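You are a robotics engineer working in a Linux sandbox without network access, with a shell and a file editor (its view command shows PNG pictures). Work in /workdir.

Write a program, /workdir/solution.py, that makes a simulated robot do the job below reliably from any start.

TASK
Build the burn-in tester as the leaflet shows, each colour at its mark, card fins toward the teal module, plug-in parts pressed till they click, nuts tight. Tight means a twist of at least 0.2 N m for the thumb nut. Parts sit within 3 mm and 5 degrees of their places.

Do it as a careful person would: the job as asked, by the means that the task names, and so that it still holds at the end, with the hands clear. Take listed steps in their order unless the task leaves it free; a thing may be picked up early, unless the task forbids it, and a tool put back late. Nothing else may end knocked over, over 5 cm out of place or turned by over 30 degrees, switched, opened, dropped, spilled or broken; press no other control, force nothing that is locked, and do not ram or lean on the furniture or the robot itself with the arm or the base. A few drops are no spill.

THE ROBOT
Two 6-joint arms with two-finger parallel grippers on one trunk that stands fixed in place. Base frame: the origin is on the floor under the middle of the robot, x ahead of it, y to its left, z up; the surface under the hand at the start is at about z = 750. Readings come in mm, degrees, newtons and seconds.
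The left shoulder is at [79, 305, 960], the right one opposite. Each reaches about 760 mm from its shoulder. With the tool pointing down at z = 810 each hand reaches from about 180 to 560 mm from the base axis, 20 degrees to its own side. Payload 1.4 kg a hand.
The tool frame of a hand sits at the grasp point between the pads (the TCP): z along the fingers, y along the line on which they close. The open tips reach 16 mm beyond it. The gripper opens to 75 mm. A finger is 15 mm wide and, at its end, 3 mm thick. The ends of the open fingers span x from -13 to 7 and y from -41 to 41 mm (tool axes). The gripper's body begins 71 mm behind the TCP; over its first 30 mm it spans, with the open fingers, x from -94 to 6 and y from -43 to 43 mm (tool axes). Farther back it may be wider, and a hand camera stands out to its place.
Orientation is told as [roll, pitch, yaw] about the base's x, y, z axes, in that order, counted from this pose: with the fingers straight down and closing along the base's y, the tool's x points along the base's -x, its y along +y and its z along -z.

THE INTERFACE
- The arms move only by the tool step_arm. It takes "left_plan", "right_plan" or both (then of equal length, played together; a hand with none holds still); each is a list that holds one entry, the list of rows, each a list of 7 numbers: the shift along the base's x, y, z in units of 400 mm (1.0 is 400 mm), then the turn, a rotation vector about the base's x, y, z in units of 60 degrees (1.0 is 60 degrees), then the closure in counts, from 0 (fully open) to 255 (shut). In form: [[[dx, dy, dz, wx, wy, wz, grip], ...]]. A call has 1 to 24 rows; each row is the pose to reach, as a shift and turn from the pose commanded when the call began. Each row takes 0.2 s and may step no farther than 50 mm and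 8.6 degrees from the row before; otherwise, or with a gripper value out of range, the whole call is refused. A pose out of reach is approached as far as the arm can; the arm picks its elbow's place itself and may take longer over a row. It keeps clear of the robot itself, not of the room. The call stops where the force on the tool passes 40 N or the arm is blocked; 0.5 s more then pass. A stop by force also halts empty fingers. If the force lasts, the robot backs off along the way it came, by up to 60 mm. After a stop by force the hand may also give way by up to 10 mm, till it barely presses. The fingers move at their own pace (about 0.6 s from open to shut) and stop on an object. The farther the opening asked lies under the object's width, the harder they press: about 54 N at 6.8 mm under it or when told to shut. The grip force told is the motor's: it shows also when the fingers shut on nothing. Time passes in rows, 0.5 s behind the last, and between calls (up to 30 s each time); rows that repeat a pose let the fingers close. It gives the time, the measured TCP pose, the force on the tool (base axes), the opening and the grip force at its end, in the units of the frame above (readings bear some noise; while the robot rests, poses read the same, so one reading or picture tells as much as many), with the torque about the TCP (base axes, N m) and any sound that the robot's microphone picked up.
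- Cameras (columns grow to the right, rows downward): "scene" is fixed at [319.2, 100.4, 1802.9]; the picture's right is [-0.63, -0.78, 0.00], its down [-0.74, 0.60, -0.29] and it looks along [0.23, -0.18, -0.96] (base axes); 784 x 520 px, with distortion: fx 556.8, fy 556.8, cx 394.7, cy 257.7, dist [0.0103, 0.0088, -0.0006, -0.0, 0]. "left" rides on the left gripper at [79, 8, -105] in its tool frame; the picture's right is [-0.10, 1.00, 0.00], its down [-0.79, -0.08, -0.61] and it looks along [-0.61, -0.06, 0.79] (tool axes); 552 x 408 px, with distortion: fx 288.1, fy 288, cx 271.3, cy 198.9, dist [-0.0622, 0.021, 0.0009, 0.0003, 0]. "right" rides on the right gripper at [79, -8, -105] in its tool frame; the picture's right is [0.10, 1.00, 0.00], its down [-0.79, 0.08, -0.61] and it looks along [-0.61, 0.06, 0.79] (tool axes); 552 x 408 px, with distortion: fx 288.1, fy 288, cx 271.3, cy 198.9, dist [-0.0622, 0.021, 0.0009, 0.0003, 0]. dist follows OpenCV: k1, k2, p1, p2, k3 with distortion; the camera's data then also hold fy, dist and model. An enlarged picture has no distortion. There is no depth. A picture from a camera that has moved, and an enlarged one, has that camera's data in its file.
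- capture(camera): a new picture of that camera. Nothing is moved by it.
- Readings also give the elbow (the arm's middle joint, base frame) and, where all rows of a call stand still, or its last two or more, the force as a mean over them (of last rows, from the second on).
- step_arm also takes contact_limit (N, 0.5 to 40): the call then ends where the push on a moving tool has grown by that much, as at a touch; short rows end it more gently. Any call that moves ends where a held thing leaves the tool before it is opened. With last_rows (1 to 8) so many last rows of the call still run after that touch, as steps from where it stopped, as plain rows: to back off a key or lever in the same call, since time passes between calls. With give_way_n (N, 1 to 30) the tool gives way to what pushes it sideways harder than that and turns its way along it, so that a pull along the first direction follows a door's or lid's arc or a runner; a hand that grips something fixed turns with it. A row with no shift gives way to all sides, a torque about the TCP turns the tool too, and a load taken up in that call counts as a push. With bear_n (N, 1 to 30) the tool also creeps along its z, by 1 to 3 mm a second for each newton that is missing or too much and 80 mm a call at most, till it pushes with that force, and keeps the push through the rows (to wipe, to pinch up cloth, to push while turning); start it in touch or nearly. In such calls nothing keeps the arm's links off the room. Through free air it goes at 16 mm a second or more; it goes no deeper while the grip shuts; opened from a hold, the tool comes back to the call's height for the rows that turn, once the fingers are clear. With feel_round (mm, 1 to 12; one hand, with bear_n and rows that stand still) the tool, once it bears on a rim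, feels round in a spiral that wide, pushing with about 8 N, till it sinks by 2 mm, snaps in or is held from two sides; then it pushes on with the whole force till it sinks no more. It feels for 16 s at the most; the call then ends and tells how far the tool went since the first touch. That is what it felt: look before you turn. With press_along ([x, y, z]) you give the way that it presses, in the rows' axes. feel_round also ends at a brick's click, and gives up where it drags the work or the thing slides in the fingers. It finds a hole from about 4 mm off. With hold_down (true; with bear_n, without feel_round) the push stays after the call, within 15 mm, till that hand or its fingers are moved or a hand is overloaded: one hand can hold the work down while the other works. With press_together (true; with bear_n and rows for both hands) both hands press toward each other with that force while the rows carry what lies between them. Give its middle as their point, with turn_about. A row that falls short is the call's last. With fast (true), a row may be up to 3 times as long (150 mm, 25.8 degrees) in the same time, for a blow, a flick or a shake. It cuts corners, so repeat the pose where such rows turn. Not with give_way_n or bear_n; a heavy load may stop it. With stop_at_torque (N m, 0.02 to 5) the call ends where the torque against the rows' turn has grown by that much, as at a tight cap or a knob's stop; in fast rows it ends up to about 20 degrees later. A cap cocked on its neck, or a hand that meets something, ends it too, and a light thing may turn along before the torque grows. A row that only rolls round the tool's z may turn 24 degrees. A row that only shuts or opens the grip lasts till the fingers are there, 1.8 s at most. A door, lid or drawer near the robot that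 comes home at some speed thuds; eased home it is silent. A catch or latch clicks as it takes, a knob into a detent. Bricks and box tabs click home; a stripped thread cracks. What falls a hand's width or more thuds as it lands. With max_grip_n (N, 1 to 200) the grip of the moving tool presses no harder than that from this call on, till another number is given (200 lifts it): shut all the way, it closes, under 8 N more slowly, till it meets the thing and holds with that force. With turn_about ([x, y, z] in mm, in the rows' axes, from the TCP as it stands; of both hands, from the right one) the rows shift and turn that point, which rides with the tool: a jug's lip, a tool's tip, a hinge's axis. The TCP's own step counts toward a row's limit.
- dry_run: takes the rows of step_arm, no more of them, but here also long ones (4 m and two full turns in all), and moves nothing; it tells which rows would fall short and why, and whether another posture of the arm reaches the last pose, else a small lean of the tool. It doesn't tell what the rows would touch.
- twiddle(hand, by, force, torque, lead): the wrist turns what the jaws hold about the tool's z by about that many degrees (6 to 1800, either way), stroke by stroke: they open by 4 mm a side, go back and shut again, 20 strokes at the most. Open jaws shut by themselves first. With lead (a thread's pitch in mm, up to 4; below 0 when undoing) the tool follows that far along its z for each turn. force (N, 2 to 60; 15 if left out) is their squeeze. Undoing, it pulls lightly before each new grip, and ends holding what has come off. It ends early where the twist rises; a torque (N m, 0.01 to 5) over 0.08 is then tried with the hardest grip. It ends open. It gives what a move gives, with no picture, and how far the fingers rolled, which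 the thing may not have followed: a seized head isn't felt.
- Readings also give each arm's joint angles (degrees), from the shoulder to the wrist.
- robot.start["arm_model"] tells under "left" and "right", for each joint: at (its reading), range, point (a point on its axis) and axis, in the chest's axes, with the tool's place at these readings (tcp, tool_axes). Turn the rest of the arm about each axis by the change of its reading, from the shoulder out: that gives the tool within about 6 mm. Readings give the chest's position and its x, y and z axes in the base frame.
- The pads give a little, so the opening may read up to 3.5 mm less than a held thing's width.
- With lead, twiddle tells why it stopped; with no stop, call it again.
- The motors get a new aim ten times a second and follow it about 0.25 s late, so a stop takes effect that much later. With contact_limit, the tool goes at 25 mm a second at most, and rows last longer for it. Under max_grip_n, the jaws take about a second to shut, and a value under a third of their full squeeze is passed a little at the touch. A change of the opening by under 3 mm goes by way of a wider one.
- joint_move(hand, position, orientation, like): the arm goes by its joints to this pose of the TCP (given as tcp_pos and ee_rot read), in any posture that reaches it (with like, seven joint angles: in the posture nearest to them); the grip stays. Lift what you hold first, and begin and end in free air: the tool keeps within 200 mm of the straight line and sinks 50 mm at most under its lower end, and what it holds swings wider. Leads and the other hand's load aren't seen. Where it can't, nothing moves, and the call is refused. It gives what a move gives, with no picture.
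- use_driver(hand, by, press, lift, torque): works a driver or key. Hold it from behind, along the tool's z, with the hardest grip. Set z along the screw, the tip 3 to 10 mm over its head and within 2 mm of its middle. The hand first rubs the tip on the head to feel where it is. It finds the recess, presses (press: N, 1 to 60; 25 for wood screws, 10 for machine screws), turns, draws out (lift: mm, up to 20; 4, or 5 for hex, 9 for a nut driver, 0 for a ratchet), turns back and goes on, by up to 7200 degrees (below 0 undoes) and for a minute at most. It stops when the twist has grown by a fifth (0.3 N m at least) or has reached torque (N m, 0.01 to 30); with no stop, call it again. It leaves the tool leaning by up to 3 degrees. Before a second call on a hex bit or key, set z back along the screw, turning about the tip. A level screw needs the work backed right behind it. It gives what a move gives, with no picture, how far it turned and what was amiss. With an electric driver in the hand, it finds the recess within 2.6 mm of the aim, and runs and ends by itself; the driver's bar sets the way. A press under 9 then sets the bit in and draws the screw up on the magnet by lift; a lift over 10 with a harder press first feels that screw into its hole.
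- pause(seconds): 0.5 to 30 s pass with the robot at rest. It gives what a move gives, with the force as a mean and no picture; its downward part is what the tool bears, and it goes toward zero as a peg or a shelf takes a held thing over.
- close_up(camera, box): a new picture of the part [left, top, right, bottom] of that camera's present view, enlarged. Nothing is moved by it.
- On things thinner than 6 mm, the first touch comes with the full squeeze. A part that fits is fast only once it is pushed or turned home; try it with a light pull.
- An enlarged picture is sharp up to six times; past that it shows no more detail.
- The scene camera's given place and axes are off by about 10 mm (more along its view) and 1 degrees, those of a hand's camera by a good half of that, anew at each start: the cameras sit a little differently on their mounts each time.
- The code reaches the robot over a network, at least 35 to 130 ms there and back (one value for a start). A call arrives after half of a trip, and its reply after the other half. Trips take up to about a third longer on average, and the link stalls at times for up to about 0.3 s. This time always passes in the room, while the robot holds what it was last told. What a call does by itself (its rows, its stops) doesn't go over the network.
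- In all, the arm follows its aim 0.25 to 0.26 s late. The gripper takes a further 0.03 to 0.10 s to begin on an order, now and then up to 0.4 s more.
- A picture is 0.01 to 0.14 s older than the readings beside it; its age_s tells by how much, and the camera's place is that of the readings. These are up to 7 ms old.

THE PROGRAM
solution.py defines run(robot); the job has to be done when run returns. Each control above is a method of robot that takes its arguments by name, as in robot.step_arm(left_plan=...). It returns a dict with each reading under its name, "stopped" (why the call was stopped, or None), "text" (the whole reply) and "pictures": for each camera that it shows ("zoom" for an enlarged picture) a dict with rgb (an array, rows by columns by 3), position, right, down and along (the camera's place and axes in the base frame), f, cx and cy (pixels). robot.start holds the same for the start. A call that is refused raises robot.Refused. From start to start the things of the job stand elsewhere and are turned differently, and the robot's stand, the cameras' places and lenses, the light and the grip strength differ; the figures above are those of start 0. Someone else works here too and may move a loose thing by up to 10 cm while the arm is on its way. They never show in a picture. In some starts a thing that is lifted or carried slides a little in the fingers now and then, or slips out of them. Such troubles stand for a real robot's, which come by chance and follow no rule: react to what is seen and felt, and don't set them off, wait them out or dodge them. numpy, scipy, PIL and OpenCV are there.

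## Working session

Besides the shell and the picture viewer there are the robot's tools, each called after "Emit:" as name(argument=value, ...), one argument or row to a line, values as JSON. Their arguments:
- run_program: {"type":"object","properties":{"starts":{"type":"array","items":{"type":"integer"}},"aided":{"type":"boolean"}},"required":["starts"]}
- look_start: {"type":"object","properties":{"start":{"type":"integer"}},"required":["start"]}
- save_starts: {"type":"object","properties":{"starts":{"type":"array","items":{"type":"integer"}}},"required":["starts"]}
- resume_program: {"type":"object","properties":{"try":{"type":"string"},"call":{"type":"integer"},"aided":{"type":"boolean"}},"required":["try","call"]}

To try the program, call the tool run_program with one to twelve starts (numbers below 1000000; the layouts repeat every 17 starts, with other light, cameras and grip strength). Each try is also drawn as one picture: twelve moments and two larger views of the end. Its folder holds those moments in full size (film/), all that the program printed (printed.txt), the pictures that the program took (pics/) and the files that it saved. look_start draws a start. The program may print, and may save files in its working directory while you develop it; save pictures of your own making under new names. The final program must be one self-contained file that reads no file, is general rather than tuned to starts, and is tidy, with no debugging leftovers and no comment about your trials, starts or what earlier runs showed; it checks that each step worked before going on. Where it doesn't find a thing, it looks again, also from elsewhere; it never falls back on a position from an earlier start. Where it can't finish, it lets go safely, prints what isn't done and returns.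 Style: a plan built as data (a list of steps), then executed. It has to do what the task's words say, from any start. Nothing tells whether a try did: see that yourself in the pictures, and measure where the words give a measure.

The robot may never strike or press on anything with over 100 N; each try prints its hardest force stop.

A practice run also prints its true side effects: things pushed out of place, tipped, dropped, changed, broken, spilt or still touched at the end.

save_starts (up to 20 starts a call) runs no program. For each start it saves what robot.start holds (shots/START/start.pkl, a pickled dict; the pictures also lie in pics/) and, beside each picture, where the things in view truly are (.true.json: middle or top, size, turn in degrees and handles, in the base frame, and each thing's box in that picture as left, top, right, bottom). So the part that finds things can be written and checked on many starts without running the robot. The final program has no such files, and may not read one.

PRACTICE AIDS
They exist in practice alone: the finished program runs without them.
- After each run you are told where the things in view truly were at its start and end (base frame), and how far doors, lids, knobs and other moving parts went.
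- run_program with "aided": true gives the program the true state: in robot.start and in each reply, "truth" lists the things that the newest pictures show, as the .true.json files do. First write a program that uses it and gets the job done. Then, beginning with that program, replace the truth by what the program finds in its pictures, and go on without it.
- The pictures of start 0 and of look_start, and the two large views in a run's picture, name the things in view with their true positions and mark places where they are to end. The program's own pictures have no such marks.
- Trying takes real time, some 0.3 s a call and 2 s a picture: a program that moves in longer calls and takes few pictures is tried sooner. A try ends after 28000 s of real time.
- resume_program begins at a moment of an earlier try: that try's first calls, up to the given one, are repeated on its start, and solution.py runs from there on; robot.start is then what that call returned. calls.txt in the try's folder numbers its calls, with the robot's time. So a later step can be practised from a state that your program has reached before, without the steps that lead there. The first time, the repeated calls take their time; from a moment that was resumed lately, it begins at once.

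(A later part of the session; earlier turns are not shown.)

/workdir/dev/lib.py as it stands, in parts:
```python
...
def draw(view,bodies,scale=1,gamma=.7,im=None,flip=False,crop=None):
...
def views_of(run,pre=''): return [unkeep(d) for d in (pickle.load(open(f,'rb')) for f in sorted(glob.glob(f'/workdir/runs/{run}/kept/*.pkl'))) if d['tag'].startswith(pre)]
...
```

Emit:
run_program(
  starts=[24,25,26,27,28,29,30,31,32,33,35,37],
  aided=true,
)

```text
start 24: the program ran to its end; ended at 1096 s after 670 calls; force stops 0; side effects: none; picture: runs/030_start24/film.png
truly, at the start (base frame, mm): retaining bar middle [649.0, -316.0, 766.0], turned -104.0 degrees; fan cartridge middle [620.0, 235.0, 784.0], turned -81.0 degrees; fan cartridge middle [636.0, 140.0, 784.0], turned -81.0 degrees; plug-in relay middle [493.0, -287.0, 767.0], turned -83.0 degrees; plug-in relay middle [464.0, -446.0, 767.0], turned -80.0 degrees; power module middle [562.0, -303.0, 763.0], turned -97.0 degrees; network module middle [560.0, -222.0, 763.0], turned -87.0 degrees; red computer card middle [431.0, 206.0, 786.0], turned -95.0 degrees; yellow computer card middle [425.0, 143.0, 786.0], turned -95.0 degrees; green computer card middle [437.0, 270.0, 786.0], turned -95.0 degrees; white computer card middle [428.0, 174.0, 786.0], turned -95.0 degrees; orange computer card middle [434.0, 238.0, 786.0], turned -95.0 degrees; purple blade fuse middle [389.0, -241.0, 764.0], turned -111.0 degrees; orange blade fuse middle [402.0, -208.0, 764.0], turned -111.0 degrees; orange blade fuse middle [376.0, -275.0, 764.0], turned -111.0 degrees; purple blade fuse middle [350.0, -342.0, 764.0], turned -111.0 degrees
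truly, at the end (base frame, mm): retaining bar middle [407.0, -33.0, 834.0], turned -90.0 degrees; fan cartridge middle [465.0, -69.0, 793.0], turned -90.0 degrees; fan cartridge middle [466.0, 3.0, 793.0], turned -90.0 degrees; plug-in relay middle [453.0, 73.0, 780.0], turned -91.0 degrees; plug-in relay middle [452.0, -139.0, 780.0], turned -91.0 degrees; power module middle [350.0, 74.0, 776.0], turned -90.0 degrees; network module middle [349.0, -138.0, 776.0], turned -91.0 degrees; red computer card middle [407.0, 19.0, 797.0], turned -90.0 degrees; yellow computer card middle [407.0, -7.0, 797.0], turned -89.0 degrees; green computer card middle [407.0, -33.0, 797.0], turned -90.0 degrees; white computer card middle [407.0, -59.0, 797.0], turned -90.0 degrees; orange computer card middle [406.0, -85.0, 797.0], turned -90.0 degrees; purple blade fuse middle [337.0, -58.0, 774.0], turned -91.0 degrees; orange blade fuse middle [336.0, -84.0, 774.0], turned -90.0 degrees; orange blade fuse middle [337.0, -32.0, 774.0], turned -91.0 degrees; purple blade fuse middle [337.0, 20.0, 774.0], turned -89.0 degrees
done

start 25: the program ran to its end; ended at 1120 s after 678 calls; force stops 0; side effects: none; picture: runs/030_start25/film.png
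truly, at the start (base frame, mm): retaining bar middle [636.0, -362.0, 766.0], turned -88.0 degrees; fan cartridge middle [645.0, 189.0, 784.0], turned -105.0 degrees; fan cartridge middle [620.0, 96.0, 784.0], turned -105.0 degrees; plug-in relay middle [563.0, -420.0, 767.0], turned -98.0 degrees; plug-in relay middle [574.0, -499.0, 767.0], turned -116.0 degrees; power module middle [570.0, -336.0, 763.0], turned -86.0 degrees; network module middle [561.0, -277.0, 763.0], turned -98.0 degrees; red computer card middle [500.0, 182.0, 786.0], turned -68.0 degrees; yellow computer card middle [524.0, 123.0, 786.0], turned -68.0 degrees; green computer card middle [475.0, 241.0, 786.0], turned -68.0 degrees; white computer card middle [512.0, 153.0, 786.0], turned -68.0 degrees; orange computer card middle [488.0, 212.0, 786.0], turned -68.0 degrees; purple blade fuse middle [483.0, -316.0, 764.0], turned -84.0 degrees; orange blade fuse middle [479.0, -281.0, 764.0], turned -84.0 degrees; orange blade fuse middle [487.0, -352.0, 764.0], turned -84.0 degrees; purple blade fuse middle [495.0, -424.0, 764.0], turned -84.0 degrees
truly, at the end (base frame, mm): retaining bar middle [411.0, -76.0, 834.0], turned -93.0 degrees; fan cartridge middle [469.0, -114.0, 793.0], turned -93.0 degrees; fan cartridge middle [473.0, -42.0, 793.0], turned -93.0 degrees; plug-in relay middle [452.0, -184.0, 780.0], turned -92.0 degrees; plug-in relay middle [463.0, 28.0, 780.0], turned -93.0 degrees; power module middle [360.0, 34.0, 776.0], turned -93.0 degrees; network module middle [349.0, -178.0, 776.0], turned -93.0 degrees; red computer card middle [415.0, -24.0, 797.0], turned -93.0 degrees; yellow computer card middle [413.0, -49.0, 797.0], turned -93.0 degrees; green computer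 card middle [412.0, -75.0, 797.0], turned -93.0 degrees; white computer card middle [410.0, -101.0, 797.0], turned -93.0 degrees; orange computer card middle [409.0, -127.0, 797.0], turned -93.0 degrees; purple blade fuse middle [341.0, -98.0, 774.0], turned -93.0 degrees; orange blade fuse middle [339.0, -123.0, 774.0], turned -93.0 degrees; orange blade fuse middle [342.0, -72.0, 774.0], turned -92.0 degrees; purple blade fuse middle [345.0, -20.0, 774.0], turned -92.0 degrees
done

start 26: the program ran to its end; ended at 1287 s after 835 calls; force stops 0; side effects: none; picture: runs/030_start26/film.png
truly, at the start (base frame, mm): retaining bar middle [659.0, -384.0, 766.0], turned -98.0 degrees; fan cartridge middle [677.0, 210.0, 784.0], turned -103.0 degrees; fan cartridge middle [656.0, 117.0, 784.0], turned -103.0 degrees; plug-in relay middle [599.0, -412.0, 767.0], turned -99.0 degrees; plug-in relay middle [543.0, -434.0, 767.0], turned -85.0 degrees; power module middle [558.0, -333.0, 763.0], turned -107.0 degrees; network module middle [558.0, -268.0, 763.0], turned -85.0 degrees; red computer card middle [528.0, 185.0, 786.0], turned -105.0 degrees; yellow computer card middle [511.0, 123.0, 786.0], turned -105.0 degrees; green computer card middle [544.0, 247.0, 786.0], turned -105.0 degrees; white computer card middle [519.0, 154.0, 786.0], turned -105.0 degrees; orange computer card middle [536.0, 216.0, 786.0], turned -105.0 degrees; purple blade fuse middle [448.0, -318.0, 764.0], turned -70.0 degrees; orange blade fuse middle [436.0, -284.0, 764.0], turned -70.0 degrees; orange blade fuse middle [460.0, -352.0, 764.0], turned -70.0 degrees; purple blade fuse middle [485.0, -420.0, 764.0], turned -70.0 degrees
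truly, at the end (base frame, mm): retaining bar middle [409.0, -71.0, 834.0], turned -94.0 degrees; fan cartridge middle [467.0, -110.0, 793.0], turned -94.0 degrees; fan cartridge middle [471.0, -38.0, 793.0], turned -93.0 degrees; plug-in relay middle [462.0, 32.0, 780.0], turned -94.0 degrees; plug-in relay middle [449.0, -179.0, 780.0], turned -93.0 degrees; power module middle [359.0, 39.0, 776.0], turned -94.0 degrees; network module middle [346.0, -173.0, 776.0], turned -94.0 degrees; red computer card middle [413.0, -19.0, 797.0], turned -93.0 degrees; yellow computer card middle [412.0, -45.0, 797.0], turned -93.0 degrees; green computer card middle [410.0, -70.0, 797.0], turned -94.0 degrees; white computer card middle [408.0, -97.0, 797.0], turned -93.0 degrees; orange computer card middle [407.0, -122.0, 797.0], turned -93.0 degrees; purple blade fuse middle [339.0, -92.0, 774.0], turned -94.0 degrees; orange blade fuse middle [337.0, -118.0, 774.0], turned -94.0 degrees; orange blade fuse middle [340.0, -66.0, 774.0], turned -94.0 degrees; purple blade fuse middle [343.0, -14.0, 774.0], turned -94.0 degrees
done

start 27: the program ran to its end; ended at 1272 s after 780 calls; force stops 1, the hardest at 40 N; side effects: none; picture: runs/030_start27/film.png
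truly, at the start (base frame, mm): retaining bar middle [651.0, -361.0, 766.0], turned -92.0 degrees; fan cartridge middle [705.0, 82.0, 784.0], turned -89.0 degrees; fan cartridge middle [706.0, -14.0, 784.0], turned -89.0 degrees; plug-in relay middle [538.0, -417.0, 767.0], turned -73.0 degrees; plug-in relay middle [579.0, -473.0, 767.0], turned -117.0 degrees; power module middle [573.0, -348.0, 763.0], turned -94.0 degrees; network module middle [582.0, -269.0, 763.0], turned -90.0 degrees; red computer card middle [503.0, 147.0, 786.0], turned -89.0 degrees; yellow computer card middle [505.0, 83.0, 786.0], turned -89.0 degrees; green computer card middle [502.0, 211.0, 786.0], turned -89.0 degrees; white computer card middle [504.0, 115.0, 786.0], turned -89.0 degrees; orange computer card middle [503.0, 179.0, 786.0], turned -89.0 degrees; purple blade fuse middle [451.0, -346.0, 764.0], turned -106.0 degrees; orange blade fuse middle [461.0, -312.0, 764.0], turned -106.0 degrees; orange blade fuse middle [441.0, -381.0, 764.0], turned -106.0 degrees; purple blade fuse middle [420.0, -450.0, 764.0], turned -106.0 degrees
truly, at the end (base frame, mm): retaining bar middle [404.0, -101.0, 834.0], turned -92.0 degrees; fan cartridge middle [463.0, -66.0, 793.0], turned -92.0 degrees; fan cartridge middle [705.0, -13.0, 784.0], turned -88.0 degrees; plug-in relay middle [445.0, -208.0, 780.0], turned -92.0 degrees; plug-in relay middle [452.0, 4.0, 780.0], turned -93.0 degrees; power module middle [349.0, 8.0, 776.0], turned -92.0 degrees; network module middle [342.0, -204.0, 776.0], turned -92.0 degrees; red computer card middle [405.0, -49.0, 797.0], turned -91.0 degrees; yellow computer card middle [404.0, -75.0, 797.0], turned -91.0 degrees; green computer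 card middle [403.0, -101.0, 797.0], turned -92.0 degrees; white computer card middle [402.0, -126.0, 797.0], turned -92.0 degrees; orange computer card middle [401.0, -152.0, 797.0], turned -92.0 degrees; purple blade fuse middle [332.0, -124.0, 774.0], turned -92.0 degrees; orange blade fuse middle [331.0, -150.0, 774.0], turned -92.0 degrees; orange blade fuse middle [333.0, -98.0, 774.0], turned -92.0 degrees; purple blade fuse middle [335.0, -46.0, 774.0], turned -91.0 degrees
fit relay 2 of 2: the relay is not where it was
fit fan 2 of 2: the chassis is not where it was
fit fan 2 of 2: the chassis is not where it was
fit fan 2 of 2: the chassis is not where it was
NOT DONE 8 fit fan 2 of 2
tighten nut 1 of 2: the fingers missed the nut
done

start 28: the program ran to its end; ended at 1275 s after 788 calls; force stops 0; side effects: none; picture: runs/030_start28/film.png
truly, at the start (base frame, mm): retaining bar middle [655.0, -404.0, 766.0], turned -81.0 degrees; fan cartridge middle [691.0, 224.0, 784.0], turned -110.0 degrees; fan cartridge middle [658.0, 134.0, 784.0], turned -110.0 degrees; plug-in relay middle [579.0, -401.0, 767.0], turned -77.0 degrees; plug-in relay middle [522.0, -491.0, 767.0], turned -99.0 degrees; power module middle [645.0, -278.0, 763.0], turned -88.0 degrees; network module middle [568.0, -265.0, 763.0], turned -83.0 degrees; red computer card middle [495.0, 191.0, 786.0], turned -106.0 degrees; yellow computer card middle [477.0, 129.0, 786.0], turned -106.0 degrees; green computer card middle [512.0, 253.0, 786.0], turned -106.0 degrees; white computer card middle [486.0, 160.0, 786.0], turned -106.0 degrees; orange computer card middle [503.0, 222.0, 786.0], turned -106.0 degrees; purple blade fuse middle [435.0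, -200.0, 764.0], turned -89.0 degrees; orange blade fuse middle [435.0, -164.0, 764.0], turned -89.0 degrees; orange blade fuse middle [435.0, -236.0, 764.0], turned -89.0 degrees; purple blade fuse middle [436.0, -308.0, 764.0], turned -89.0 degrees
truly, at the end (base frame, mm): retaining bar middle [398.0, -281.0, 757.0], turned -76.0 degrees; fan cartridge middle [466.0, 6.0, 793.0], turned -92.0 degrees; fan cartridge middle [464.0, -66.0, 793.0], turned -92.0 degrees; plug-in relay middle [455.0, 77.0, 780.0], turned -93.0 degrees; plug-in relay middle [448.0, -135.0, 780.0], turned -93.0 degrees; power module middle [352.0, 80.0, 776.0], turned -92.0 degrees; network module middle [345.0, -132.0, 776.0], turned -92.0 degrees; red computer card middle [407.0, 24.0, 797.0], turned -91.0 degrees; yellow computer card middle [407.0, -3.0, 797.0], turned -91.0 degrees; green computer card middle [406.0, -29.0, 797.0], turned -91.0 degrees; white computer card middle [405.0, -54.0, 797.0], turned -91.0 degrees; orange computer card middle [404.0, -80.0, 797.0], turned -91.0 degrees; purple blade fuse middle [335.0, -52.0, 774.0], turned -92.0 degrees; orange blade fuse middle [337.0, 0.0, 774.0], turned -91.0 degrees; orange blade fuse middle [334.0, -78.0, 774.0], turned -92.0 degrees; purple blade fuse middle [337.0, 26.0, 774.0], turned -91.0 degrees
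fit relay 2 of 2: the relay has moved
fit bar 1 of 1: the right arm was stopped on its way
fit bar 1 of 1: no hand can bring a bar to its seat
fit bar 1 of 1: no hand can bring a bar to its seat
NOT DONE 20 fit bar 1 of 1
done

start 29: the program ran to its end; ended at 1304 s after 852 calls; force stops 0; side effects: none; picture: runs/030_start29/film.png
truly, at the start (base frame, mm): retaining bar middle [650.0, -400.0, 766.0], turned -96.0 degrees; fan cartridge middle [663.0, 245.0, 784.0], turned -101.0 degrees; fan cartridge middle [645.0, 151.0, 784.0], turned -101.0 degrees; plug-in relay middle [585.0, -418.0, 767.0], turned -110.0 degrees; plug-in relay middle [492.0, -456.0, 767.0], turned -105.0 degrees; power module middle [569.0, -352.0, 763.0], turned -87.0 degrees; network module middle [574.0, -280.0, 763.0], turned -94.0 degrees; red computer card middle [492.0, 169.0, 786.0], turned -86.0 degrees; yellow computer card middle [496.0, 105.0, 786.0], turned -86.0 degrees; green computer card middle [488.0, 233.0, 786.0], turned -86.0 degrees; white computer card middle [494.0, 137.0, 786.0], turned -86.0 degrees; orange computer card middle [490.0, 201.0, 786.0], turned -86.0 degrees; purple blade fuse middle [375.0, -318.0, 764.0], turned -64.0 degrees; orange blade fuse middle [359.0, -286.0, 764.0], turned -64.0 degrees; orange blade fuse middle [391.0, -351.0, 764.0], turned -64.0 degrees; purple blade fuse middle [423.0, -415.0, 764.0], turned -64.0 degrees
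truly, at the end (base frame, mm): retaining bar middle [411.0, -81.0, 834.0], turned -92.0 degrees; fan cartridge middle [468.0, -118.0, 793.0], turned -92.0 degrees; fan cartridge middle [471.0, -46.0, 793.0], turned -92.0 degrees; plug-in relay middle [460.0, 24.0, 780.0], turned -93.0 degrees; plug-in relay middle [453.0, -188.0, 780.0], turned -92.0 degrees; power module middle [357.0, 28.0, 776.0], turned -92.0 degrees; network module middle [349.0, -184.0, 776.0], turned -92.0 degrees; red computer card middle [412.0, -28.0, 797.0], turned -92.0 degrees; yellow computer card middle [411.0, -54.0, 797.0], turned -92.0 degrees; green computer card middle [410.0, -80.0, 797.0], turned -92.0 degrees; white computer card middle [409.0, -106.0, 797.0], turned -92.0 degrees; orange computer card middle [408.0, -132.0, 797.0], turned -92.0 degrees; purple blade fuse middle [339.0, -104.0, 774.0], turned -92.0 degrees; orange blade fuse middle [338.0, -130.0, 774.0], turned -92.0 degrees; orange blade fuse middle [340.0, -78.0, 774.0], turned -92.0 degrees; purple blade fuse middle [342.0, -25.0, 774.0], turned -92.0 degrees
done

start 30: the program ran to its end; ended at 1293 s after 781 calls; force stops 0; side effects: none; picture: runs/030_start30/film.png
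truly, at the start (base frame, mm): retaining bar middle [651.0, -389.0, 766.0], turned -92.0 degrees; fan cartridge middle [671.0, 203.0, 784.0], turned -122.0 degrees; fan cartridge middle [620.0, 122.0, 784.0], turned -122.0 degrees; plug-in relay middle [506.0, -331.0, 767.0], turned -100.0 degrees; plug-in relay middle [553.0, -455.0, 767.0], turned -107.0 degrees; power module middle [561.0, -333.0, 763.0], turned -88.0 degrees; network module middle [584.0, -271.0, 763.0], turned -100.0 degrees; red computer card middle [472.0, 171.0, 786.0], turned -110.0 degrees; yellow computer card middle [450.0, 110.0, 786.0], turned -110.0 degrees; green computer card middle [494.0, 231.0, 786.0], turned -110.0 degrees; white computer card middle [461.0, 141.0, 786.0], turned -110.0 degrees; orange computer card middle [483.0, 201.0, 786.0], turned -110.0 degrees; purple blade fuse middle [452.0, -314.0, 764.0], turned -85.0 degrees; orange blade fuse middle [449.0, -278.0, 764.0], turned -85.0 degrees; orange blade fuse middle [455.0, -350.0, 764.0], turned -85.0 degrees; purple blade fuse middle [460.0, -421.0, 764.0], turned -85.0 degrees
truly, at the end (base frame, mm): retaining bar middle [408.0, -86.0, 834.0], turned -94.0 degrees; fan cartridge middle [469.0, -54.0, 793.0], turned -93.0 degrees; fan cartridge middle [465.0, -126.0, 793.0], turned -93.0 degrees; plug-in relay middle [447.0, -195.0, 780.0], turned -94.0 degrees; plug-in relay middle [460.0, 16.0, 780.0], turned -94.0 degrees; power module middle [357.0, 23.0, 776.0], turned -93.0 degrees; network module middle [344.0, -189.0, 776.0], turned -94.0 degrees; red computer card middle [411.0, -35.0, 797.0], turned -93.0 degrees; yellow computer card middle [410.0, -61.0, 797.0], turned -93.0 degrees; green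 computer card middle [408.0, -87.0, 797.0], turned -93.0 degrees; white computer card middle [407.0, -113.0, 797.0], turned -94.0 degrees; orange computer card middle [405.0, -139.0, 797.0], turned -93.0 degrees; purple blade fuse middle [337.0, -109.0, 774.0], turned -93.0 degrees; orange blade fuse middle [335.0, -134.0, 774.0], turned -94.0 degrees; orange blade fuse middle [338.0, -83.0, 774.0], turned -94.0 degrees; purple blade fuse middle [342.0, -30.0, 774.0], turned -93.0 degrees
fit nut 1 of 2: the nut is not where it was
done

start 31: the program ran to its end; ended at 1183 s after 715 calls; force stops 0; side effects: none; picture: runs/030_start31/film.png
truly, at the start (base frame, mm): retaining bar middle [659.0, -374.0, 766.0], turned -83.0 degrees; fan cartridge middle [683.0, 207.0, 784.0], turned -99.0 degrees; fan cartridge middle [668.0, 112.0, 784.0], turned -99.0 degrees; plug-in relay middle [534.0, -411.0, 767.0], turned -123.0 degrees; plug-in relay middle [524.0, -511.0, 767.0], turned -76.0 degrees; power module middle [558.0, -339.0, 763.0], turned -80.0 degrees; network module middle [589.0, -283.0, 763.0], turned -93.0 degrees; red computer card middle [483.0, 186.0, 786.0], turned -127.0 degrees; yellow computer card middle [444.0, 135.0, 786.0], turned -127.0 degrees; green computer card middle [521.0, 237.0, 786.0], turned -127.0 degrees; white computer card middle [463.0, 161.0, 786.0], turned -127.0 degrees; orange computer card middle [502.0, 212.0, 786.0], turned -127.0 degrees; purple blade fuse middle [436.0, -320.0, 764.0], turned -110.0 degrees; orange blade fuse middle [448.0, -286.0, 764.0], turned -110.0 degrees; orange blade fuse middle [424.0, -354.0, 764.0], turned -110.0 degrees; purple blade fuse middle [399.0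, -422.0, 764.0], turned -110.0 degrees
truly, at the end (base frame, mm): retaining bar middle [415.0, -71.0, 834.0], turned -95.0 degrees; fan cartridge middle [471.0, -112.0, 793.0], turned -94.0 degrees; fan cartridge middle [477.0, -40.0, 793.0], turned -94.0 degrees; plug-in relay middle [453.0, -181.0, 780.0], turned -94.0 degrees; plug-in relay middle [468.0, 31.0, 780.0], turned -95.0 degrees; power module middle [366.0, 38.0, 776.0], turned -95.0 degrees; network module middle [350.0, -173.0, 776.0], turned -95.0 degrees; red computer card middle [419.0, -20.0, 797.0], turned -94.0 degrees; yellow computer card middle [417.0, -46.0, 797.0], turned -94.0 degrees; green computer card middle [415.0, -72.0, 797.0], turned -94.0 degrees; white computer card middle [413.0, -98.0, 797.0], turned -94.0 degrees; orange computer card middle [411.0, -123.0, 797.0], turned -94.0 degrees; purple blade fuse middle [343.0, -93.0, 774.0], turned -94.0 degrees; orange blade fuse middle [341.0, -119.0, 774.0], turned -94.0 degrees; orange blade fuse middle [345.0, -67.0, 774.0], turned -94.0 degrees; purple blade fuse middle [349.0, -15.0, 774.0], turned -94.0 degrees
done

start 32: the program ran to its end; ended at 1286 s after 757 calls; force stops 0; side effects: none; picture: runs/030_start32/film.png
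truly, at the start (base frame, mm): retaining bar middle [656.0, -364.0, 766.0], turned -79.0 degrees; fan cartridge middle [614.0, 248.0, 784.0], turned -78.0 degrees; fan cartridge middle [634.0, 154.0, 784.0], turned -78.0 degrees; plug-in relay middle [569.0, -401.0, 767.0], turned -79.0 degrees; plug-in relay middle [659.0, -487.0, 767.0], turned -80.0 degrees; power module middle [555.0, -351.0, 763.0], turned -84.0 degrees; network module middle [578.0, -291.0, 763.0], turned -89.0 degrees; red computer card middle [504.0, 173.0, 786.0], turned -74.0 degrees; yellow computer card middle [521.0, 111.0, 786.0], turned -74.0 degrees; green computer card middle [487.0, 234.0, 786.0], turned -74.0 degrees; white computer card middle [512.0, 142.0, 786.0], turned -74.0 degrees; orange computer card middle [495.0, 203.0, 786.0], turned -74.0 degrees; purple blade fuse middle [449.0, -350.0, 764.0], turned -119.0 degrees; orange blade fuse middle [466.0, -319.0, 764.0], turned -119.0 degrees; orange blade fuse middle [431.0, -382.0, 764.0], turned -119.0 degrees; purple blade fuse middle [396.0, -444.0, 764.0], turned -119.0 degrees
truly, at the end (base frame, mm): retaining bar middle [421.0, -85.0, 834.0], turned -92.0 degrees; fan cartridge middle [479.0, -122.0, 793.0], turned -92.0 degrees; fan cartridge middle [482.0, -50.0, 793.0], turned -92.0 degrees; plug-in relay middle [465.0, -192.0, 781.0], turned -92.0 degrees; plug-in relay middle [473.0, 20.0, 781.0], turned -92.0 degrees; power module middle [368.0, 24.0, 776.0], turned -92.0 degrees; network module middle [360.0, -188.0, 776.0], turned -92.0 degrees; red computer card middle [423.0, -33.0, 797.0], turned -92.0 degrees; yellow computer card middle [422.0, -59.0, 797.0], turned -91.0 degrees; green computer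 card middle [421.0, -85.0, 797.0], turned -92.0 degrees; white computer card middle [420.0, -110.0, 797.0], turned -92.0 degrees; orange computer card middle [420.0, -137.0, 797.0], turned -92.0 degrees; purple blade fuse middle [351.0, -108.0, 774.0], turned -92.0 degrees; orange blade fuse middle [350.0, -134.0, 774.0], turned -92.0 degrees; orange blade fuse middle [351.0, -82.0, 774.0], turned -92.0 degrees; purple blade fuse middle [353.0, -30.0, 774.0], turned -92.0 degrees
done

start 33: the program ran to its end; ended at 1168 s after 744 calls; force stops 0; side effects: none; picture: runs/030_start33/film.png
truly, at the start (base frame, mm): retaining bar middle [672.0, -398.0, 766.0], turned -91.0 degrees; fan cartridge middle [634.0, 212.0, 784.0], turned -73.0 degrees; fan cartridge middle [662.0, 120.0, 784.0], turned -73.0 degrees; plug-in relay middle [625.0, -386.0, 767.0], turned -97.0 degrees; plug-in relay middle [570.0, -466.0, 767.0], turned -100.0 degrees; power module middle [561.0, -354.0, 763.0], turned -99.0 degrees; network module middle [568.0, -265.0, 763.0], turned -90.0 degrees; red computer card middle [516.0, 184.0, 786.0], turned -86.0 degrees; yellow computer card middle [520.0, 120.0, 786.0], turned -86.0 degrees; green computer card middle [511.0, 248.0, 786.0], turned -86.0 degrees; white computer card middle [518.0, 152.0, 786.0], turned -86.0 degrees; orange computer card middle [514.0, 216.0, 786.0], turned -86.0 degrees; purple blade fuse middle [474.0, -318.0, 764.0], turned -97.0 degrees; orange blade fuse middle [479.0, -282.0, 764.0], turned -97.0 degrees; orange blade fuse middle [470.0, -354.0, 764.0], turned -97.0 degrees; purple blade fuse middle [461.0, -425.0, 764.0], turned -97.0 degrees
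truly, at the end (base frame, mm): retaining bar middle [403.0, -79.0, 834.0], turned -94.0 degrees; fan cartridge middle [459.0, -120.0, 793.0], turned -94.0 degrees; fan cartridge middle [464.0, -48.0, 793.0], turned -94.0 degrees; plug-in relay middle [455.0, 23.0, 780.0], turned -94.0 degrees; plug-in relay middle [441.0, -189.0, 780.0], turned -94.0 degrees; power module middle [353.0, 30.0, 776.0], turned -94.0 degrees; network module middle [338.0, -182.0, 776.0], turned -94.0 degrees; red computer card middle [406.0, -28.0, 797.0], turned -94.0 degrees; yellow computer card middle [404.0, -54.0, 797.0], turned -93.0 degrees; green computer card middle [403.0, -80.0, 797.0], turned -94.0 degrees; white computer card middle [401.0, -106.0, 797.0], turned -94.0 degrees; orange computer card middle [399.0, -132.0, 797.0], turned -94.0 degrees; purple blade fuse middle [331.0, -101.0, 774.0], turned -94.0 degrees; orange blade fuse middle [329.0, -127.0, 774.0], turned -94.0 degrees; orange blade fuse middle [333.0, -75.0, 774.0], turned -94.0 degrees; purple blade fuse middle [336.0, -23.0, 774.0], turned -94.0 degrees
fit relay 2 of 2: the relay is not where it was
done

start 35: the program ran to its end; ended at 1270 s after 772 calls; force stops 4, the hardest at 40 N; side effects: none; picture: runs/030_start35/film.png
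truly, at the start (base frame, mm): retaining bar middle [644.0, -331.0, 766.0], turned -100.0 degrees; fan cartridge middle [572.0, 279.0, 784.0], turned -86.0 degrees; fan cartridge middle [579.0, 183.0, 784.0], turned -86.0 degrees; plug-in relay middle [466.0, -262.0, 767.0], turned -115.0 degrees; plug-in relay middle [597.0, -463.0, 767.0], turned -89.0 degrees; power module middle [573.0, -285.0, 763.0], turned -95.0 degrees; network module middle [567.0, -225.0, 763.0], turned -88.0 degrees; red computer card middle [435.0, 204.0, 786.0], turned -94.0 degrees; yellow computer card middle [430.0, 140.0, 786.0], turned -94.0 degrees; green computer card middle [439.0, 268.0, 786.0], turned -94.0 degrees; white computer card middle [432.0, 172.0, 786.0], turned -94.0 degrees; orange computer card middle [437.0, 236.0, 786.0], turned -94.0 degrees; purple blade fuse middle [395.0, -208.0, 764.0], turned -104.0 degrees; orange blade fuse middle [404.0, -173.0, 764.0], turned -104.0 degrees; orange blade fuse middle [386.0, -243.0, 764.0], turned -104.0 degrees; purple blade fuse middle [369.0, -313.0, 764.0], turned -104.0 degrees
truly, at the end (base frame, mm): retaining bar middle [423.0, -20.0, 834.0], turned -89.0 degrees; fan cartridge middle [483.0, -54.0, 793.0], turned -88.0 degrees; fan cartridge middle [481.0, 18.0, 793.0], turned -88.0 degrees; plug-in relay middle [472.0, -125.0, 780.0], turned -88.0 degrees; plug-in relay middle [466.0, 87.0, 780.0], turned -88.0 degrees; power module middle [363.0, 84.0, 776.0], turned -88.0 degrees; network module middle [368.0, -127.0, 776.0], turned -89.0 degrees; red computer card middle [421.0, 32.0, 797.0], turned -88.0 degrees; yellow computer card middle [422.0, 6.0, 797.0], turned -88.0 degrees; green computer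 card middle [423.0, -20.0, 797.0], turned -88.0 degrees; white computer card middle [423.0, -46.0, 797.0], turned -88.0 degrees; orange computer card middle [424.0, -72.0, 797.0], turned -88.0 degrees; purple blade fuse middle [354.0, -48.0, 774.0], turned -88.0 degrees; orange blade fuse middle [352.0, 4.0, 774.0], turned -88.0 degrees; orange blade fuse middle [354.0, -74.0, 774.0], turned -88.0 degrees; purple blade fuse middle [351.0, 30.0, 774.0], turned -88.0 degrees
fit bar 1 of 1: the right arm was stopped on its way
fit bar 1 of 1: the right arm was stopped on its way
tighten nut 2 of 2: the fingers missed the nut
done

start 37: the program ran to its end; ended at 1243 s after 751 calls; force stops 0; side effects: none; picture: runs/030_start37/film.png
truly, at the start (base frame, mm): retaining bar middle [652.0, -340.0, 766.0], turned -87.0 degrees; fan cartridge middle [693.0, 201.0, 784.0], turned -95.0 degrees; fan cartridge middle [684.0, 106.0, 784.0], turned -95.0 degrees; plug-in relay middle [545.0, -410.0, 767.0], turned -63.0 degrees; plug-in relay middle [695.0, -491.0, 767.0], turned -97.0 degrees; power module middle [581.0, -343.0, 763.0], turned -82.0 degrees; network module middle [575.0, -286.0, 763.0], turned -102.0 degrees; red computer card middle [539.0, 189.0, 786.0], turned -97.0 degrees; yellow computer card middle [531.0, 126.0, 786.0], turned -97.0 degrees; green computer card middle [546.0, 253.0, 786.0], turned -97.0 degrees; white computer card middle [535.0, 157.0, 786.0], turned -97.0 degrees; orange computer card middle [543.0, 221.0, 786.0], turned -97.0 degrees; purple blade fuse middle [455.0, -319.0, 764.0], turned -91.0 degrees; orange blade fuse middle [456.0, -283.0, 764.0], turned -91.0 degrees; orange blade fuse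 middle [455.0, -355.0, 764.0], turned -91.0 degrees; purple blade fuse middle [454.0, -427.0, 764.0], turned -91.0 degrees
truly, at the end (base frame, mm): retaining bar middle [419.0, -66.0, 834.0], turned -92.0 degrees; fan cartridge middle [477.0, -103.0, 793.0], turned -92.0 degrees; fan cartridge middle [480.0, -31.0, 793.0], turned -92.0 degrees; plug-in relay middle [461.0, -173.0, 780.0], turned -92.0 degrees; plug-in relay middle [469.0, 39.0, 780.0], turned -93.0 degrees; power module middle [366.0, 43.0, 776.0], turned -92.0 degrees; network module middle [358.0, -169.0, 776.0], turned -92.0 degrees; red computer card middle [421.0, -14.0, 797.0], turned -92.0 degrees; yellow computer card middle [420.0, -39.0, 797.0], turned -92.0 degrees; green computer card middle [419.0, -65.0, 797.0], turned -92.0 degrees; white computer card middle [419.0, -91.0, 797.0], turned -92.0 degrees; orange computer card middle [417.0, -117.0, 797.0], turned -92.0 degrees; purple blade fuse middle [348.0, -88.0, 774.0], turned -92.0 degrees; orange blade fuse middle [347.0, -115.0, 774.0], turned -92.0 degrees; orange blade fuse middle [349.0, -63.0, 774.0], turned -92.0 degrees; purple blade fuse middle [351.0, -11.0, 774.0], turned -92.0 degrees
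done
```

```bash
cd /workdir; grep -n "left the tool\|thud\|stopped in" runs/030*/trace.txt | grep -v "torque grew" | cut -c10-400 | sed 's/T\[[^]]*\]//; s/; the commanded.*//' ; sed -n '/STEP 8 /,/STEP 9 /p' runs/030_start27/log.txt | grep -v "miss\|locate" | cut -c1-150
```

```text
start27/trace.txt:113:113 step_arm {'right_plan': '3 rows to [-14.9, -13.4, -13.7, -2.5, 3.4, 0.0, 255.0]'} -> t169.8 [351.8, 10.0, 787.4] [-0.7, -25.1, -3.0] F[1.9, 1.3, 0.9]  g29.2/57.6 heard: snap | stopped in row 3 (right hand): the force on the tool passed its limit at 40 N (the readings are from after the stop)
start28/trace.txt:574:574 step_arm {'right_plan': '14 rows to [40.8, 272.3, 90.6, 2.1, 3.3, -19.3, 255.0]'} -> t815.2 [391.0, -226.0, 886.4] [-2.6, -2.8, 100.9] F[5.6, 2.5, -0.3]  g0.0/44.7 stopped in row 8 (right hand): the held thing left the tool
start35/trace.txt:520:520 step_arm {'right_plan': '3 rows to [-4.6, -4.3, -7.4, -1.2, 0.9, 0.1, 125.8]'} -> t738.9 [595.3, -78.4, 796.2] [7.1, 5.0, -93.1] F[-2.0, -0.4, -1.8]  g38.5/0.0 stopped in row 1 (right hand): the force on the tool passed its limit at 40 N (the readings are from after the stop)
start35/trace.txt:528:528 step_arm {'right_plan': '24 rows to [-113.3, 62.7, 98.4, -8.1, -14.1, 125.1, 255.0]'} -> t748.1 [574.3, -86.3, 783.1] [2.4, 2.7, -92.8] F[2.4, 0.8, -1.2]  g21.0/51.1 stopped in row 1 (right hand): the force on the tool passed its limit at 40 N (the readings are from after the stop)
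start35/trace.txt:532:532 step_arm {'right_plan': '22 rows to [-350.7, -268.4, 140.4, -4.1, -3.0, 79.1, 255.0]'} -> t753.1 [586.6, -84.2, 808.2] [6.1, 3.0, -92.6] F[10.5, 4.3, -1.9]  g21.0/50.9 stopped in row 1 (right hand): the force on the tool passed its limit at 40 N (the readings are from after the stop)
start35/trace.txt:535:535 step_arm {'right_plan': '5 rows to [-9.4, -5.5, 35.9, -1.1, 1.7, -0.0, 255.0]'} -> t757.3 [601.9, -83.3, 841.0] [10.9, 3.4, -92.5] F[7.5, 2.2, -1.0]  g21.0/51.5 stopped in row 5 (right hand): the force on the tool passed its limit at 40 N (the readings are from after the stop)
start35/trace.txt:650:650 step_arm {'right_plan': '24 rows to [9.9, -0.2, 0.5, 11.1, 12.7, -147.0, 255.0]', 'fast': False, 'max_grip_n': 18, 'stop_at_torque': 0.17} -> t1005.5 [414.3, -94.2, 871.7] [-6.3, -2.9, 122.0] F[-5.4, -4.2, -0.4]  g12.7/0.1 stopped in row 1 (right hand): the held thing left the tool
start37/trace.txt:224:224 step_arm {'left_plan': '3 rows to [-22.7, 19.4, -27.1, 4.0, 5.5, -0.2, 255.0]'} -> t334.6 [475.6, -108.0, 826.8] [0.0, -37.8, -2.7] F[3.0, -4.5, 1.9]  g58.9/51.6 heard: snap | stopped in row 3 (left hand): the arm was blocked
 543 #### STEP 8 fit fan 2 of 2
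 543 CHECKPOINT 8 188
 543 ==  fan left 60 54 85.33
 558 inspect fan left 1.00 76 [2.1 1.2 0.7 0.2 -0.2 0.2]
 561  at [2.2 2.3 -0.3 0.0 0.2 -0.1] [-10.1 3.5 1.2]
 566  gripped [1.4 -1.0 -0.0 0.1 -0.0 -0.2] 59.00
 568  lifted 59.00
 576  in hand 0.99 137 [-0.8 -0.1 1.0 -0.0 -0.5 -0.2]
 576 left chassis FAILED 0.82 53 [1.5 0.3 1.9 -0.0 0.2 0.2]
 576 left chassis FAILED 0.80 52 [3.9 -0.9 -0.1 0.0 0.3 0.7]
 576 TROUBLE fit fan 2 of 2 the chassis is not where it was
 641  in hand 0.97 135 [-0.5 -0.0 0.7 -0.3 -0.2 -0.3]
 641 left chassis FAILED 0.84 57 [1.4 0.7 1.7 -0.0 0.2 0.2]
 641 left chassis FAILED 0.82 55 [3.3 -0.4 0.2 -0.0 0.3 0.7]
 641 TROUBLE fit fan 2 of 2 the chassis is not where it was
 704  in hand 0.99 137 [-0.5 -0.1 0.7 -0.3 -0.3 -0.4]
 705 left chassis FAILED 0.83 44 [-0.0 -1.0 1.1 -0.0 0.2 0.2]
 705 left chassis FAILED 0.85 44 [1.4 -2.0 -0.3 -0.0 0.3 0.7]
 705 TROUBLE fit fan 2 of 2 the chassis is not where it was
 705 CHECKPOINT fail8 236
 721  set down [-1.5 -0.9 -1.4 0.1 0.5 0.0] [0.5 1.6 3.2] 59.00
 728 #### STEP 9 fit fan 1 of 2
```

```bash
cd /workdir; for s in 28 35; do echo "=== $s"; sed -n '/STEP 20 /,/STEP 21 /p' runs/030_start$s/log.txt | grep -v "miss\|locate [cfn]" | cut -c1-150; done
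```

```text
=== 28
1492 #### STEP 20 fit bar 1 of 1
1492 CHECKPOINT 20 551
1494 == stage bar right 0 -19 [350.0 -310.0 0.0 0.0 0.0 15.0]
1502 inspect bar right 0.97 180 [-5.5 -6.3 0.8 0.0 -0.2 -0.5]
1506  at [0.4 0.0 1.8 -0.0 -0.1 0.1] [-13.6 1.3 2.7]
1507  gripped [0.3 -0.2 2.1 0.0 -0.1 -0.3] 22.80
1512  lifted 22.80
1522  set down [0.2 -0.9 3.8 0.0 -0.1 0.2] [0.3 -0.3 7.4] 22.80
1527 ==  bar right 22 0 10.20
1531 inspect bar right 0.99 237 [-0.9 2.4 -0.7 0.0 0.0 0.4]
1535  at [0.3 -0.9 1.2 -0.3 -0.0 -0.1] [-1.2 -0.7 2.0]
1538  gripped [-2.2 -1.2 0.9 -0.2 0.4 -0.2] 21.30
1540  lifted 21.30
1542 TROUBLE fit bar 1 of 1 the right arm was stopped on its way
1546   resync [3.3 0.2 -1.0 0.2 -0.4 -0.2]
1575   locate bar rest 0.97 0.96 1.00 89 [649.8 -424.2 0.3 0.1 -0.1 7.7]
1578   locate bar 0.58 0.76 0.90 257 [396.1 -294.5 -0.9 0.0 -0.0 11.9]
1588 TROUBLE fit bar 1 of 1 no hand can bring a bar to its seat
1614   locate bar rest 0.97 0.96 1.00 89 [650.0 -424.5 -0.2 0.0 -0.1 7.7]
1617   locate bar 0.65 0.76 0.90 256 [396.1 -294.6 -0.9 0.1 -0.0 11.9]
1625 TROUBLE fit bar 1 of 1 no hand can bring a bar to its seat
1625 CHECKPOINT fail20 599
1630 #### STEP 21 fit nut 2 of 2
=== 35
1348 #### STEP 20 fit bar 1 of 1
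1348 CHECKPOINT 20 501
1352 == stage bar right 0 -16 [560.0 -100.0 0.0 0.0 0.0 180.0]
1361 inspect bar right 0.75 78 [3.3 -4.4 1.3 0.1 -0.1 0.0]
1364  at [0.6 -0.5 2.6 -0.0 -0.5 -0.2] [-0.6 0.0 1.2]
1365  gripped [0.6 -0.3 2.3 -0.1 -0.3 -0.2] 22.60
1369  lifted 22.60
1385  set down [-2.3 -0.2 4.4 -0.1 0.4 0.0] [6.6 1.6 4.0] 22.60
1390 ==  bar right 22 0 31.62
1393 inspect bar right 0.91 158 [9.2 0.8 6.1 -0.4 -0.2 0.4]
1397   resync [3.1 3.3 -20.6 0.6 0.2 0.1]
1397  at [-3.2 -3.1 20.7 -0.6 -0.2 -0.1] [-8.2 -2.0 1.4]
1402  gripped [-0.9 0.5 1.8 -0.0 -0.0 0.3] 21.00
1404  lifted 21.00
1406 TROUBLE fit bar 1 of 1 the right arm was stopped on its way
1414 TROUBLE fit bar 1 of 1 the right arm was stopped on its way
1426   resync [4.2 5.6 -18.9 0.9 -0.3 -0.2]
1454   locate bar rest 1.00 0.97 1.00 87 [626.4 -339.4 0.6 0.2 0.0 -10.5]
1468  in hand 0.94 149 [2.2 0.1 4.4 0.0 -0.8 0.0]
1469 right chassis 0.89 315 [-1.5 -0.7 0.2 -0.0 0.1 -0.1] 2.03
1474  in hand 0.90 139 [2.5 0.1 4.7 0.1 -1.1 0.1]
1475 right chassis 0.84 261 [0.4 1.3 0.7 0.0 -0.2 0.1] 4.57
1478  settled [0.0 0.0 0.0] [0.1 -0.0 22.3 0.1 -0.2 -0.0]
1482  in [-1.2 0.0 7.2 -0.1 0.2 0.1] [-3.0 -2.7 -1.0]
1484  down [-0.2 0.5 1.1 -0.2 0.0 0.1] [1.1 0.5 2.1] 9
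1491  laid [0.4 -0.3 -0.7 -0.0 0.0 -0.1]
1491  hops 0
1496 right chassis 0.80 271 [0.1 0.3 -0.5 0.0 -0.1 -0.0] 0.57
1496  SEATED bar 0.99 [0.5 0.3 0.1 1.0 -0.3 0.0]
1496  RESULT [{'name': 'retaining bar', 'centre': [422.0, -20.0, 834.0], 'yaw': -88.0, 'tilt': 0, 'foot_top_z': [829.0, 839.0]}] [410.9 -29.6 834.1]
1496 #### STEP 21 fit nut 2 of 2
```

```bash
cd /workdir; cat > /tmp/t.py <<'E'
from h import *
fs=['/workdir/runs/030_start28/film/'+f for f in sorted(os.listdir('/workdir/runs/030_start28/film'))[-1:]]
ims=[]
for run,tag,sl in(('030_start28','locate bar',slice(-1,None)),('030_start28','inspect bar',slice(-1,None)),('030_start35','inspect bar',slice(-1,None)),('030_start27','held fan',slice(0,1))):
    for v in [v for v in views_of(run,tag) if v.tag==tag][sl]: ims.append(cv2.resize(draw(v,v.d['bodies'],flip=True),(760,540)))
cv2.imwrite('/workdir/pics/m.png',np.vstack([np.hstack(ims[:2]),np.hstack(ims[2:])]))
E
dev/py /tmp/t.py; sed -n '566,575p' runs/030_start28/trace.txt | cut -c1-260 | sed 's/step_arm//; s/T\[[^]]*\]//'; echo; sed -n '512,536p' runs/030_start35/trace.txt | cut -c1-260 | sed 's/step_arm//; s/T\[[^]]*\]//'
```

```text
566 close_up {'camera': 'right', 'box': [115, 0, 473, 264]} -> 
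567  {'right_plan': '3 rows to [-2.5, 3.0, -26.4, 0.1, 0.2, 0.2, 125.8]'} -> t806.1 [358.7, -290.9, 793.6] [-3.4, -2.0, 107.3] F[0.2, -0.5, 1.2]  g37.8/0.1 
568  {'right_plan': '2 rows to [0.9, -1.5, -9.2, 0.2, 0.1, 0.2, 125.8]'} -> t807.1 [359.9, -292.5, 785.7] [-3.4, -2.4, 107.7] F[5.1, 2.0, -1.5]  g37.8/0.0 
569  {'right_plan': '3 rows to [-0.2, 0.6, -20.1, -0.7, -0.1, -0.3, 125.8]'} -> t808.4 [360.3, -292.5, 766.1] [-3.3, -1.8, 107.3] F[-1.2, -0.7, 2.0]  g37.8/0.3 
570  {'right_plan': '2 rows to [0.8, 2.4, 3.4, 0.7, -0.0, 0.2, 125.8]'} -> t809.4 [360.5, -291.2, 768.8] [-3.5, -2.3, 107.5] F[0.7, 0.6, 1.7]  g37.8/0.1 
571  {'right_plan': '1 rows to [-1.3, -1.8, -4.1, -0.6, 0.1, -0.2, 125.8]'} -> t810.3 [360.2, -291.6, 766.0] [-3.3, -2.1, 107.5] F[-4.3, -0.8, 4.0]  g37.8/0.0 
572  {'right_plan': '1 rows to [0.0, 0.0, 0.0, 0.0, 0.0, 0.0, 255.0]', 'max_grip_n': 200} -> t811.3 [357.8, -292.9, 765.7] [-2.9, -2.0, 107.2] F[-1.4, 0.3, 4.4]  g21.3/58.1 
573  {'right_plan': '5 rows to [1.6, -0.8, 33.3, -0.1, -0.4, -0.2, 255.0]'} -> t813.0 [356.7, -292.5, 791.9] [-2.5, -1.9, 107.1] F[3.3, -0.2, -3.1]  g21.3/58.1 
574  {'right_plan': '14 rows to [40.8, 272.3, 90.6, 2.1, 3.3, -19.3, 255.0]'} -> t815.2 [391.0, -226.0, 886.4] [-2.6, -2.8, 100.9] F[5.6, 2.5, -0.3]  g0.0/44.7 stopped in row 8 (right hand): the held thing left the tool; the comman
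575  {'left_plan': '3 rows to [2.0, 0.9, 0.9, 0.4, -0.1, 0.1, 191.4]'} -> t816.4 [182.1, 394.5, 959.9] [-1.6, 3.5, 7.3] F[0.5, 1.0, -0.5]  g19.2/0.1 

512  {'right_plan': '1 rows to [0.9, 2.9, 4.8, 0.8, -0.0, 0.2, 255.0]'} -> t728.5 [577.1, -83.1, 797.7] [4.0, 3.6, -93.6] F[2.3, 0.7, -0.8]  g22.6/51.4 
513  {'right_plan': '9 rows to [-7.1, -4.0, -38.8, -1.1, 1.8, 0.1, 255.0]'} -> t730.9 [572.9, -84.0, 772.5] [3.0, 3.2, -93.6] F[6.6, 1.6, 4.0]  g22.6/51.5 
514  {'right_plan': '3 rows to [5.3, 1.4, 17.3, 0.7, -1.4, -0.1, 255.0]'} -> t732.1 [572.0, -84.6, 773.7] [2.6, 3.1, -93.7] F[-7.7, -2.1, -1.4]  g22.6/50.9 
515  {'right_plan': '1 rows to [0.0, 0.0, 0.0, 0.0, 0.0, 0.0, 153.0]'} -> t733.1 [573.3, -84.0, 773.9] [2.8, 3.3, -93.7] F[3.4, 1.1, -0.4]  g29.5/0.1 
516  {'right_plan': '5 rows to [-0.2, -1.6, 59.1, 1.1, -1.4, -0.1, 153.0]'} -> t734.7 [572.3, -84.6, 831.8] [4.0, 4.3, -93.7] F[12.5, 3.6, 0.6]  g29.5/0.1 
517  {'right_plan': '6 rows to [-2.4, 1.0, -8.4, -1.4, 0.9, 0.1, 125.8]'} -> t736.7 [573.5, -84.4, 829.6] [4.4, 3.4, -93.3] F[4.1, 0.1, -0.8]  g38.5/0.1 
518 close_up {'camera': 'right', 'box': [118, 0, 482, 269]} -> 
519  {'right_plan': '2 rows to [9.3, -0.3, -16.1, 0.7, 0.1, 0.2, 125.8]'} -> t738.1 [593.5, -78.8, 802.8] [6.6, 4.8, -93.2] F[-12.5, -3.4, -5.3]  g38.5/0.0 
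520  {'right_plan': '3 rows to [-4.6, -4.3, -7.4, -1.2, 0.9, 0.1, 125.8]'} -> t738.9 [595.3, -78.4, 796.2] [7.1, 5.0, -93.1] F[-2.0, -0.4, -1.8]  g38.5/0.0 stopped in row 1 (right hand): the force on the tool passed its limit at 40 N
521  {'right_plan': '4 rows to [-25.2, -12.1, -19.0, -2.7, 5.8, 0.1, 125.8]'} -> t740.3 [576.5, -87.2, 798.4] [3.6, 2.7, -93.4] F[-8.2, -2.0, 1.4]  g38.5/0.0 
522  {'right_plan': '3 rows to [4.2, 5.9, -15.9, 1.3, -0.1, 0.2, 125.8]'} -> t741.6 [578.3, -83.6, 780.2] [3.1, 3.8, -93.2] F[-1.8, -0.9, 1.6]  g38.5/0.1 
523  {'right_plan': '1 rows to [2.9, 0.9, -0.8, -0.7, -0.8, -0.2, 125.8]'} -> t742.6 [582.2, -81.5, 780.3] [3.9, 3.5, -93.0] F[-11.1, -4.8, 1.2]  g38.5/0.0 
524  {'right_plan': '2 rows to [-1.1, -4.4, 4.3, -0.1, 0.4, -0.6, 125.8]'} -> t743.6 [578.0, -86.4, 778.3] [2.8, 3.0, -93.7] F[-4.1, -0.6, 0.3]  g38.5/0.1 
525  {'right_plan': '1 rows to [-0.6, 5.0, -1.3, 0.4, -0.4, 1.0, 125.8]'} -> t744.5 [578.9, -84.6, 779.6] [3.3, 3.3, -93.4] F[7.4, 1.7, -1.9]  g38.5/0.0 
526  {'right_plan': '1 rows to [0.0, 0.0, 0.0, 0.0, 0.0, 0.0, 255.0]', 'max_grip_n': 200} -> t745.5 [578.7, -83.4, 779.6] [3.4, 3.3, -93.0] F[0.8, 1.4, 0.5]  g21.0/51.1 
527  {'right_plan': '5 rows to [-1.1, 0.1, 28.3, -0.1, 0.2, 0.3, 255.0]'} -> t747.1 [586.7, -80.1, 809.5] [5.9, 4.1, -92.4] F[-21.3, -7.2, -2.8]  g21.0/51.5 
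528  {'right_plan': '24 rows to [-113.3, 62.7, 98.4, -8.1, -14.1, 125.1, 255.0]'} -> t748.1 [574.3, -86.3, 783.1] [2.4, 2.7, -92.8] F[2.4, 0.8, -1.2]  g21.0/51.1 stopped in row 1 (right hand): the force on the tool passed its limit a
529  {'left_plan': '3 rows to [2.0, 0.9, 0.7, 0.2, -0.0, 0.1, 191.4]'} -> t749.3 [202.7, 404.8, 961.0] [-0.1, -1.4, 12.1] F[-2.2, -0.6, -1.7]  g19.1/0.0 
530  {'right_plan': '3 rows to [-6.2, -3.6, 4.8, -0.9, 1.1, 0.1, 255.0]'} -> t750.6 [568.9, -88.0, 790.0] [1.8, 1.9, -92.7] F[-6.4, -1.8, -0.7]  g21.0/51.2 
531  {'right_plan': '5 rows to [-6.2, -2.7, 34.9, -0.9, 0.9, 0.1, 255.0]'} -> t752.2 [593.2, -82.9, 832.2] [8.5, 3.8, -92.5] F[-18.8, -4.6, -5.9]  g21.0/51.0 
532  {'right_plan': '22 rows to [-350.7, -268.4, 140.4, -4.1, -3.0, 79.1, 255.0]'} -> t753.1 [586.6, -84.2, 808.2] [6.1, 3.0, -92.6] F[10.5, 4.3, -1.9]  g21.0/50.9 stopped in row 1 (right hand): the force on the tool passed its limi
533  {'left_plan': '3 rows to [-0.1, 0.0, 0.2, -0.2, 0.1, -0.1, 191.4]'} -> t754.3 [202.6, 405.0, 961.0] [-0.1, -1.4, 12.1] F[-0.7, 0.5, 0.0]  g19.1/0.1 
534  {'right_plan': '3 rows to [-6.2, -3.6, 4.8, -0.9, 1.1, 0.1, 255.0]'} -> t755.5 [578.1, -88.7, 816.2] [4.8, 1.9, -92.7] F[5.3, 1.1, -1.3]  g21.0/51.7 
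535  {'right_plan': '5 rows to [-9.4, -5.5, 35.9, -1.1, 1.7, -0.0, 255.0]'} -> t757.3 [601.9, -83.3, 841.0] [10.9, 3.4, -92.5] F[7.5, 2.2, -1.0]  g21.0/51.5 stopped in row 5 (right hand): the force on the tool passed its limit at 4
536  {'right_plan': '21 rows to [-390.7, -277.6, 122.2, -13.1, 4.4, 78.5, 255.0]'} -> t762.3 [215.2, -363.8, 977.3] [0.3, -4.7, -13.5] F[1.9, -0.7, 1.8]  g21.0/51.0 
```

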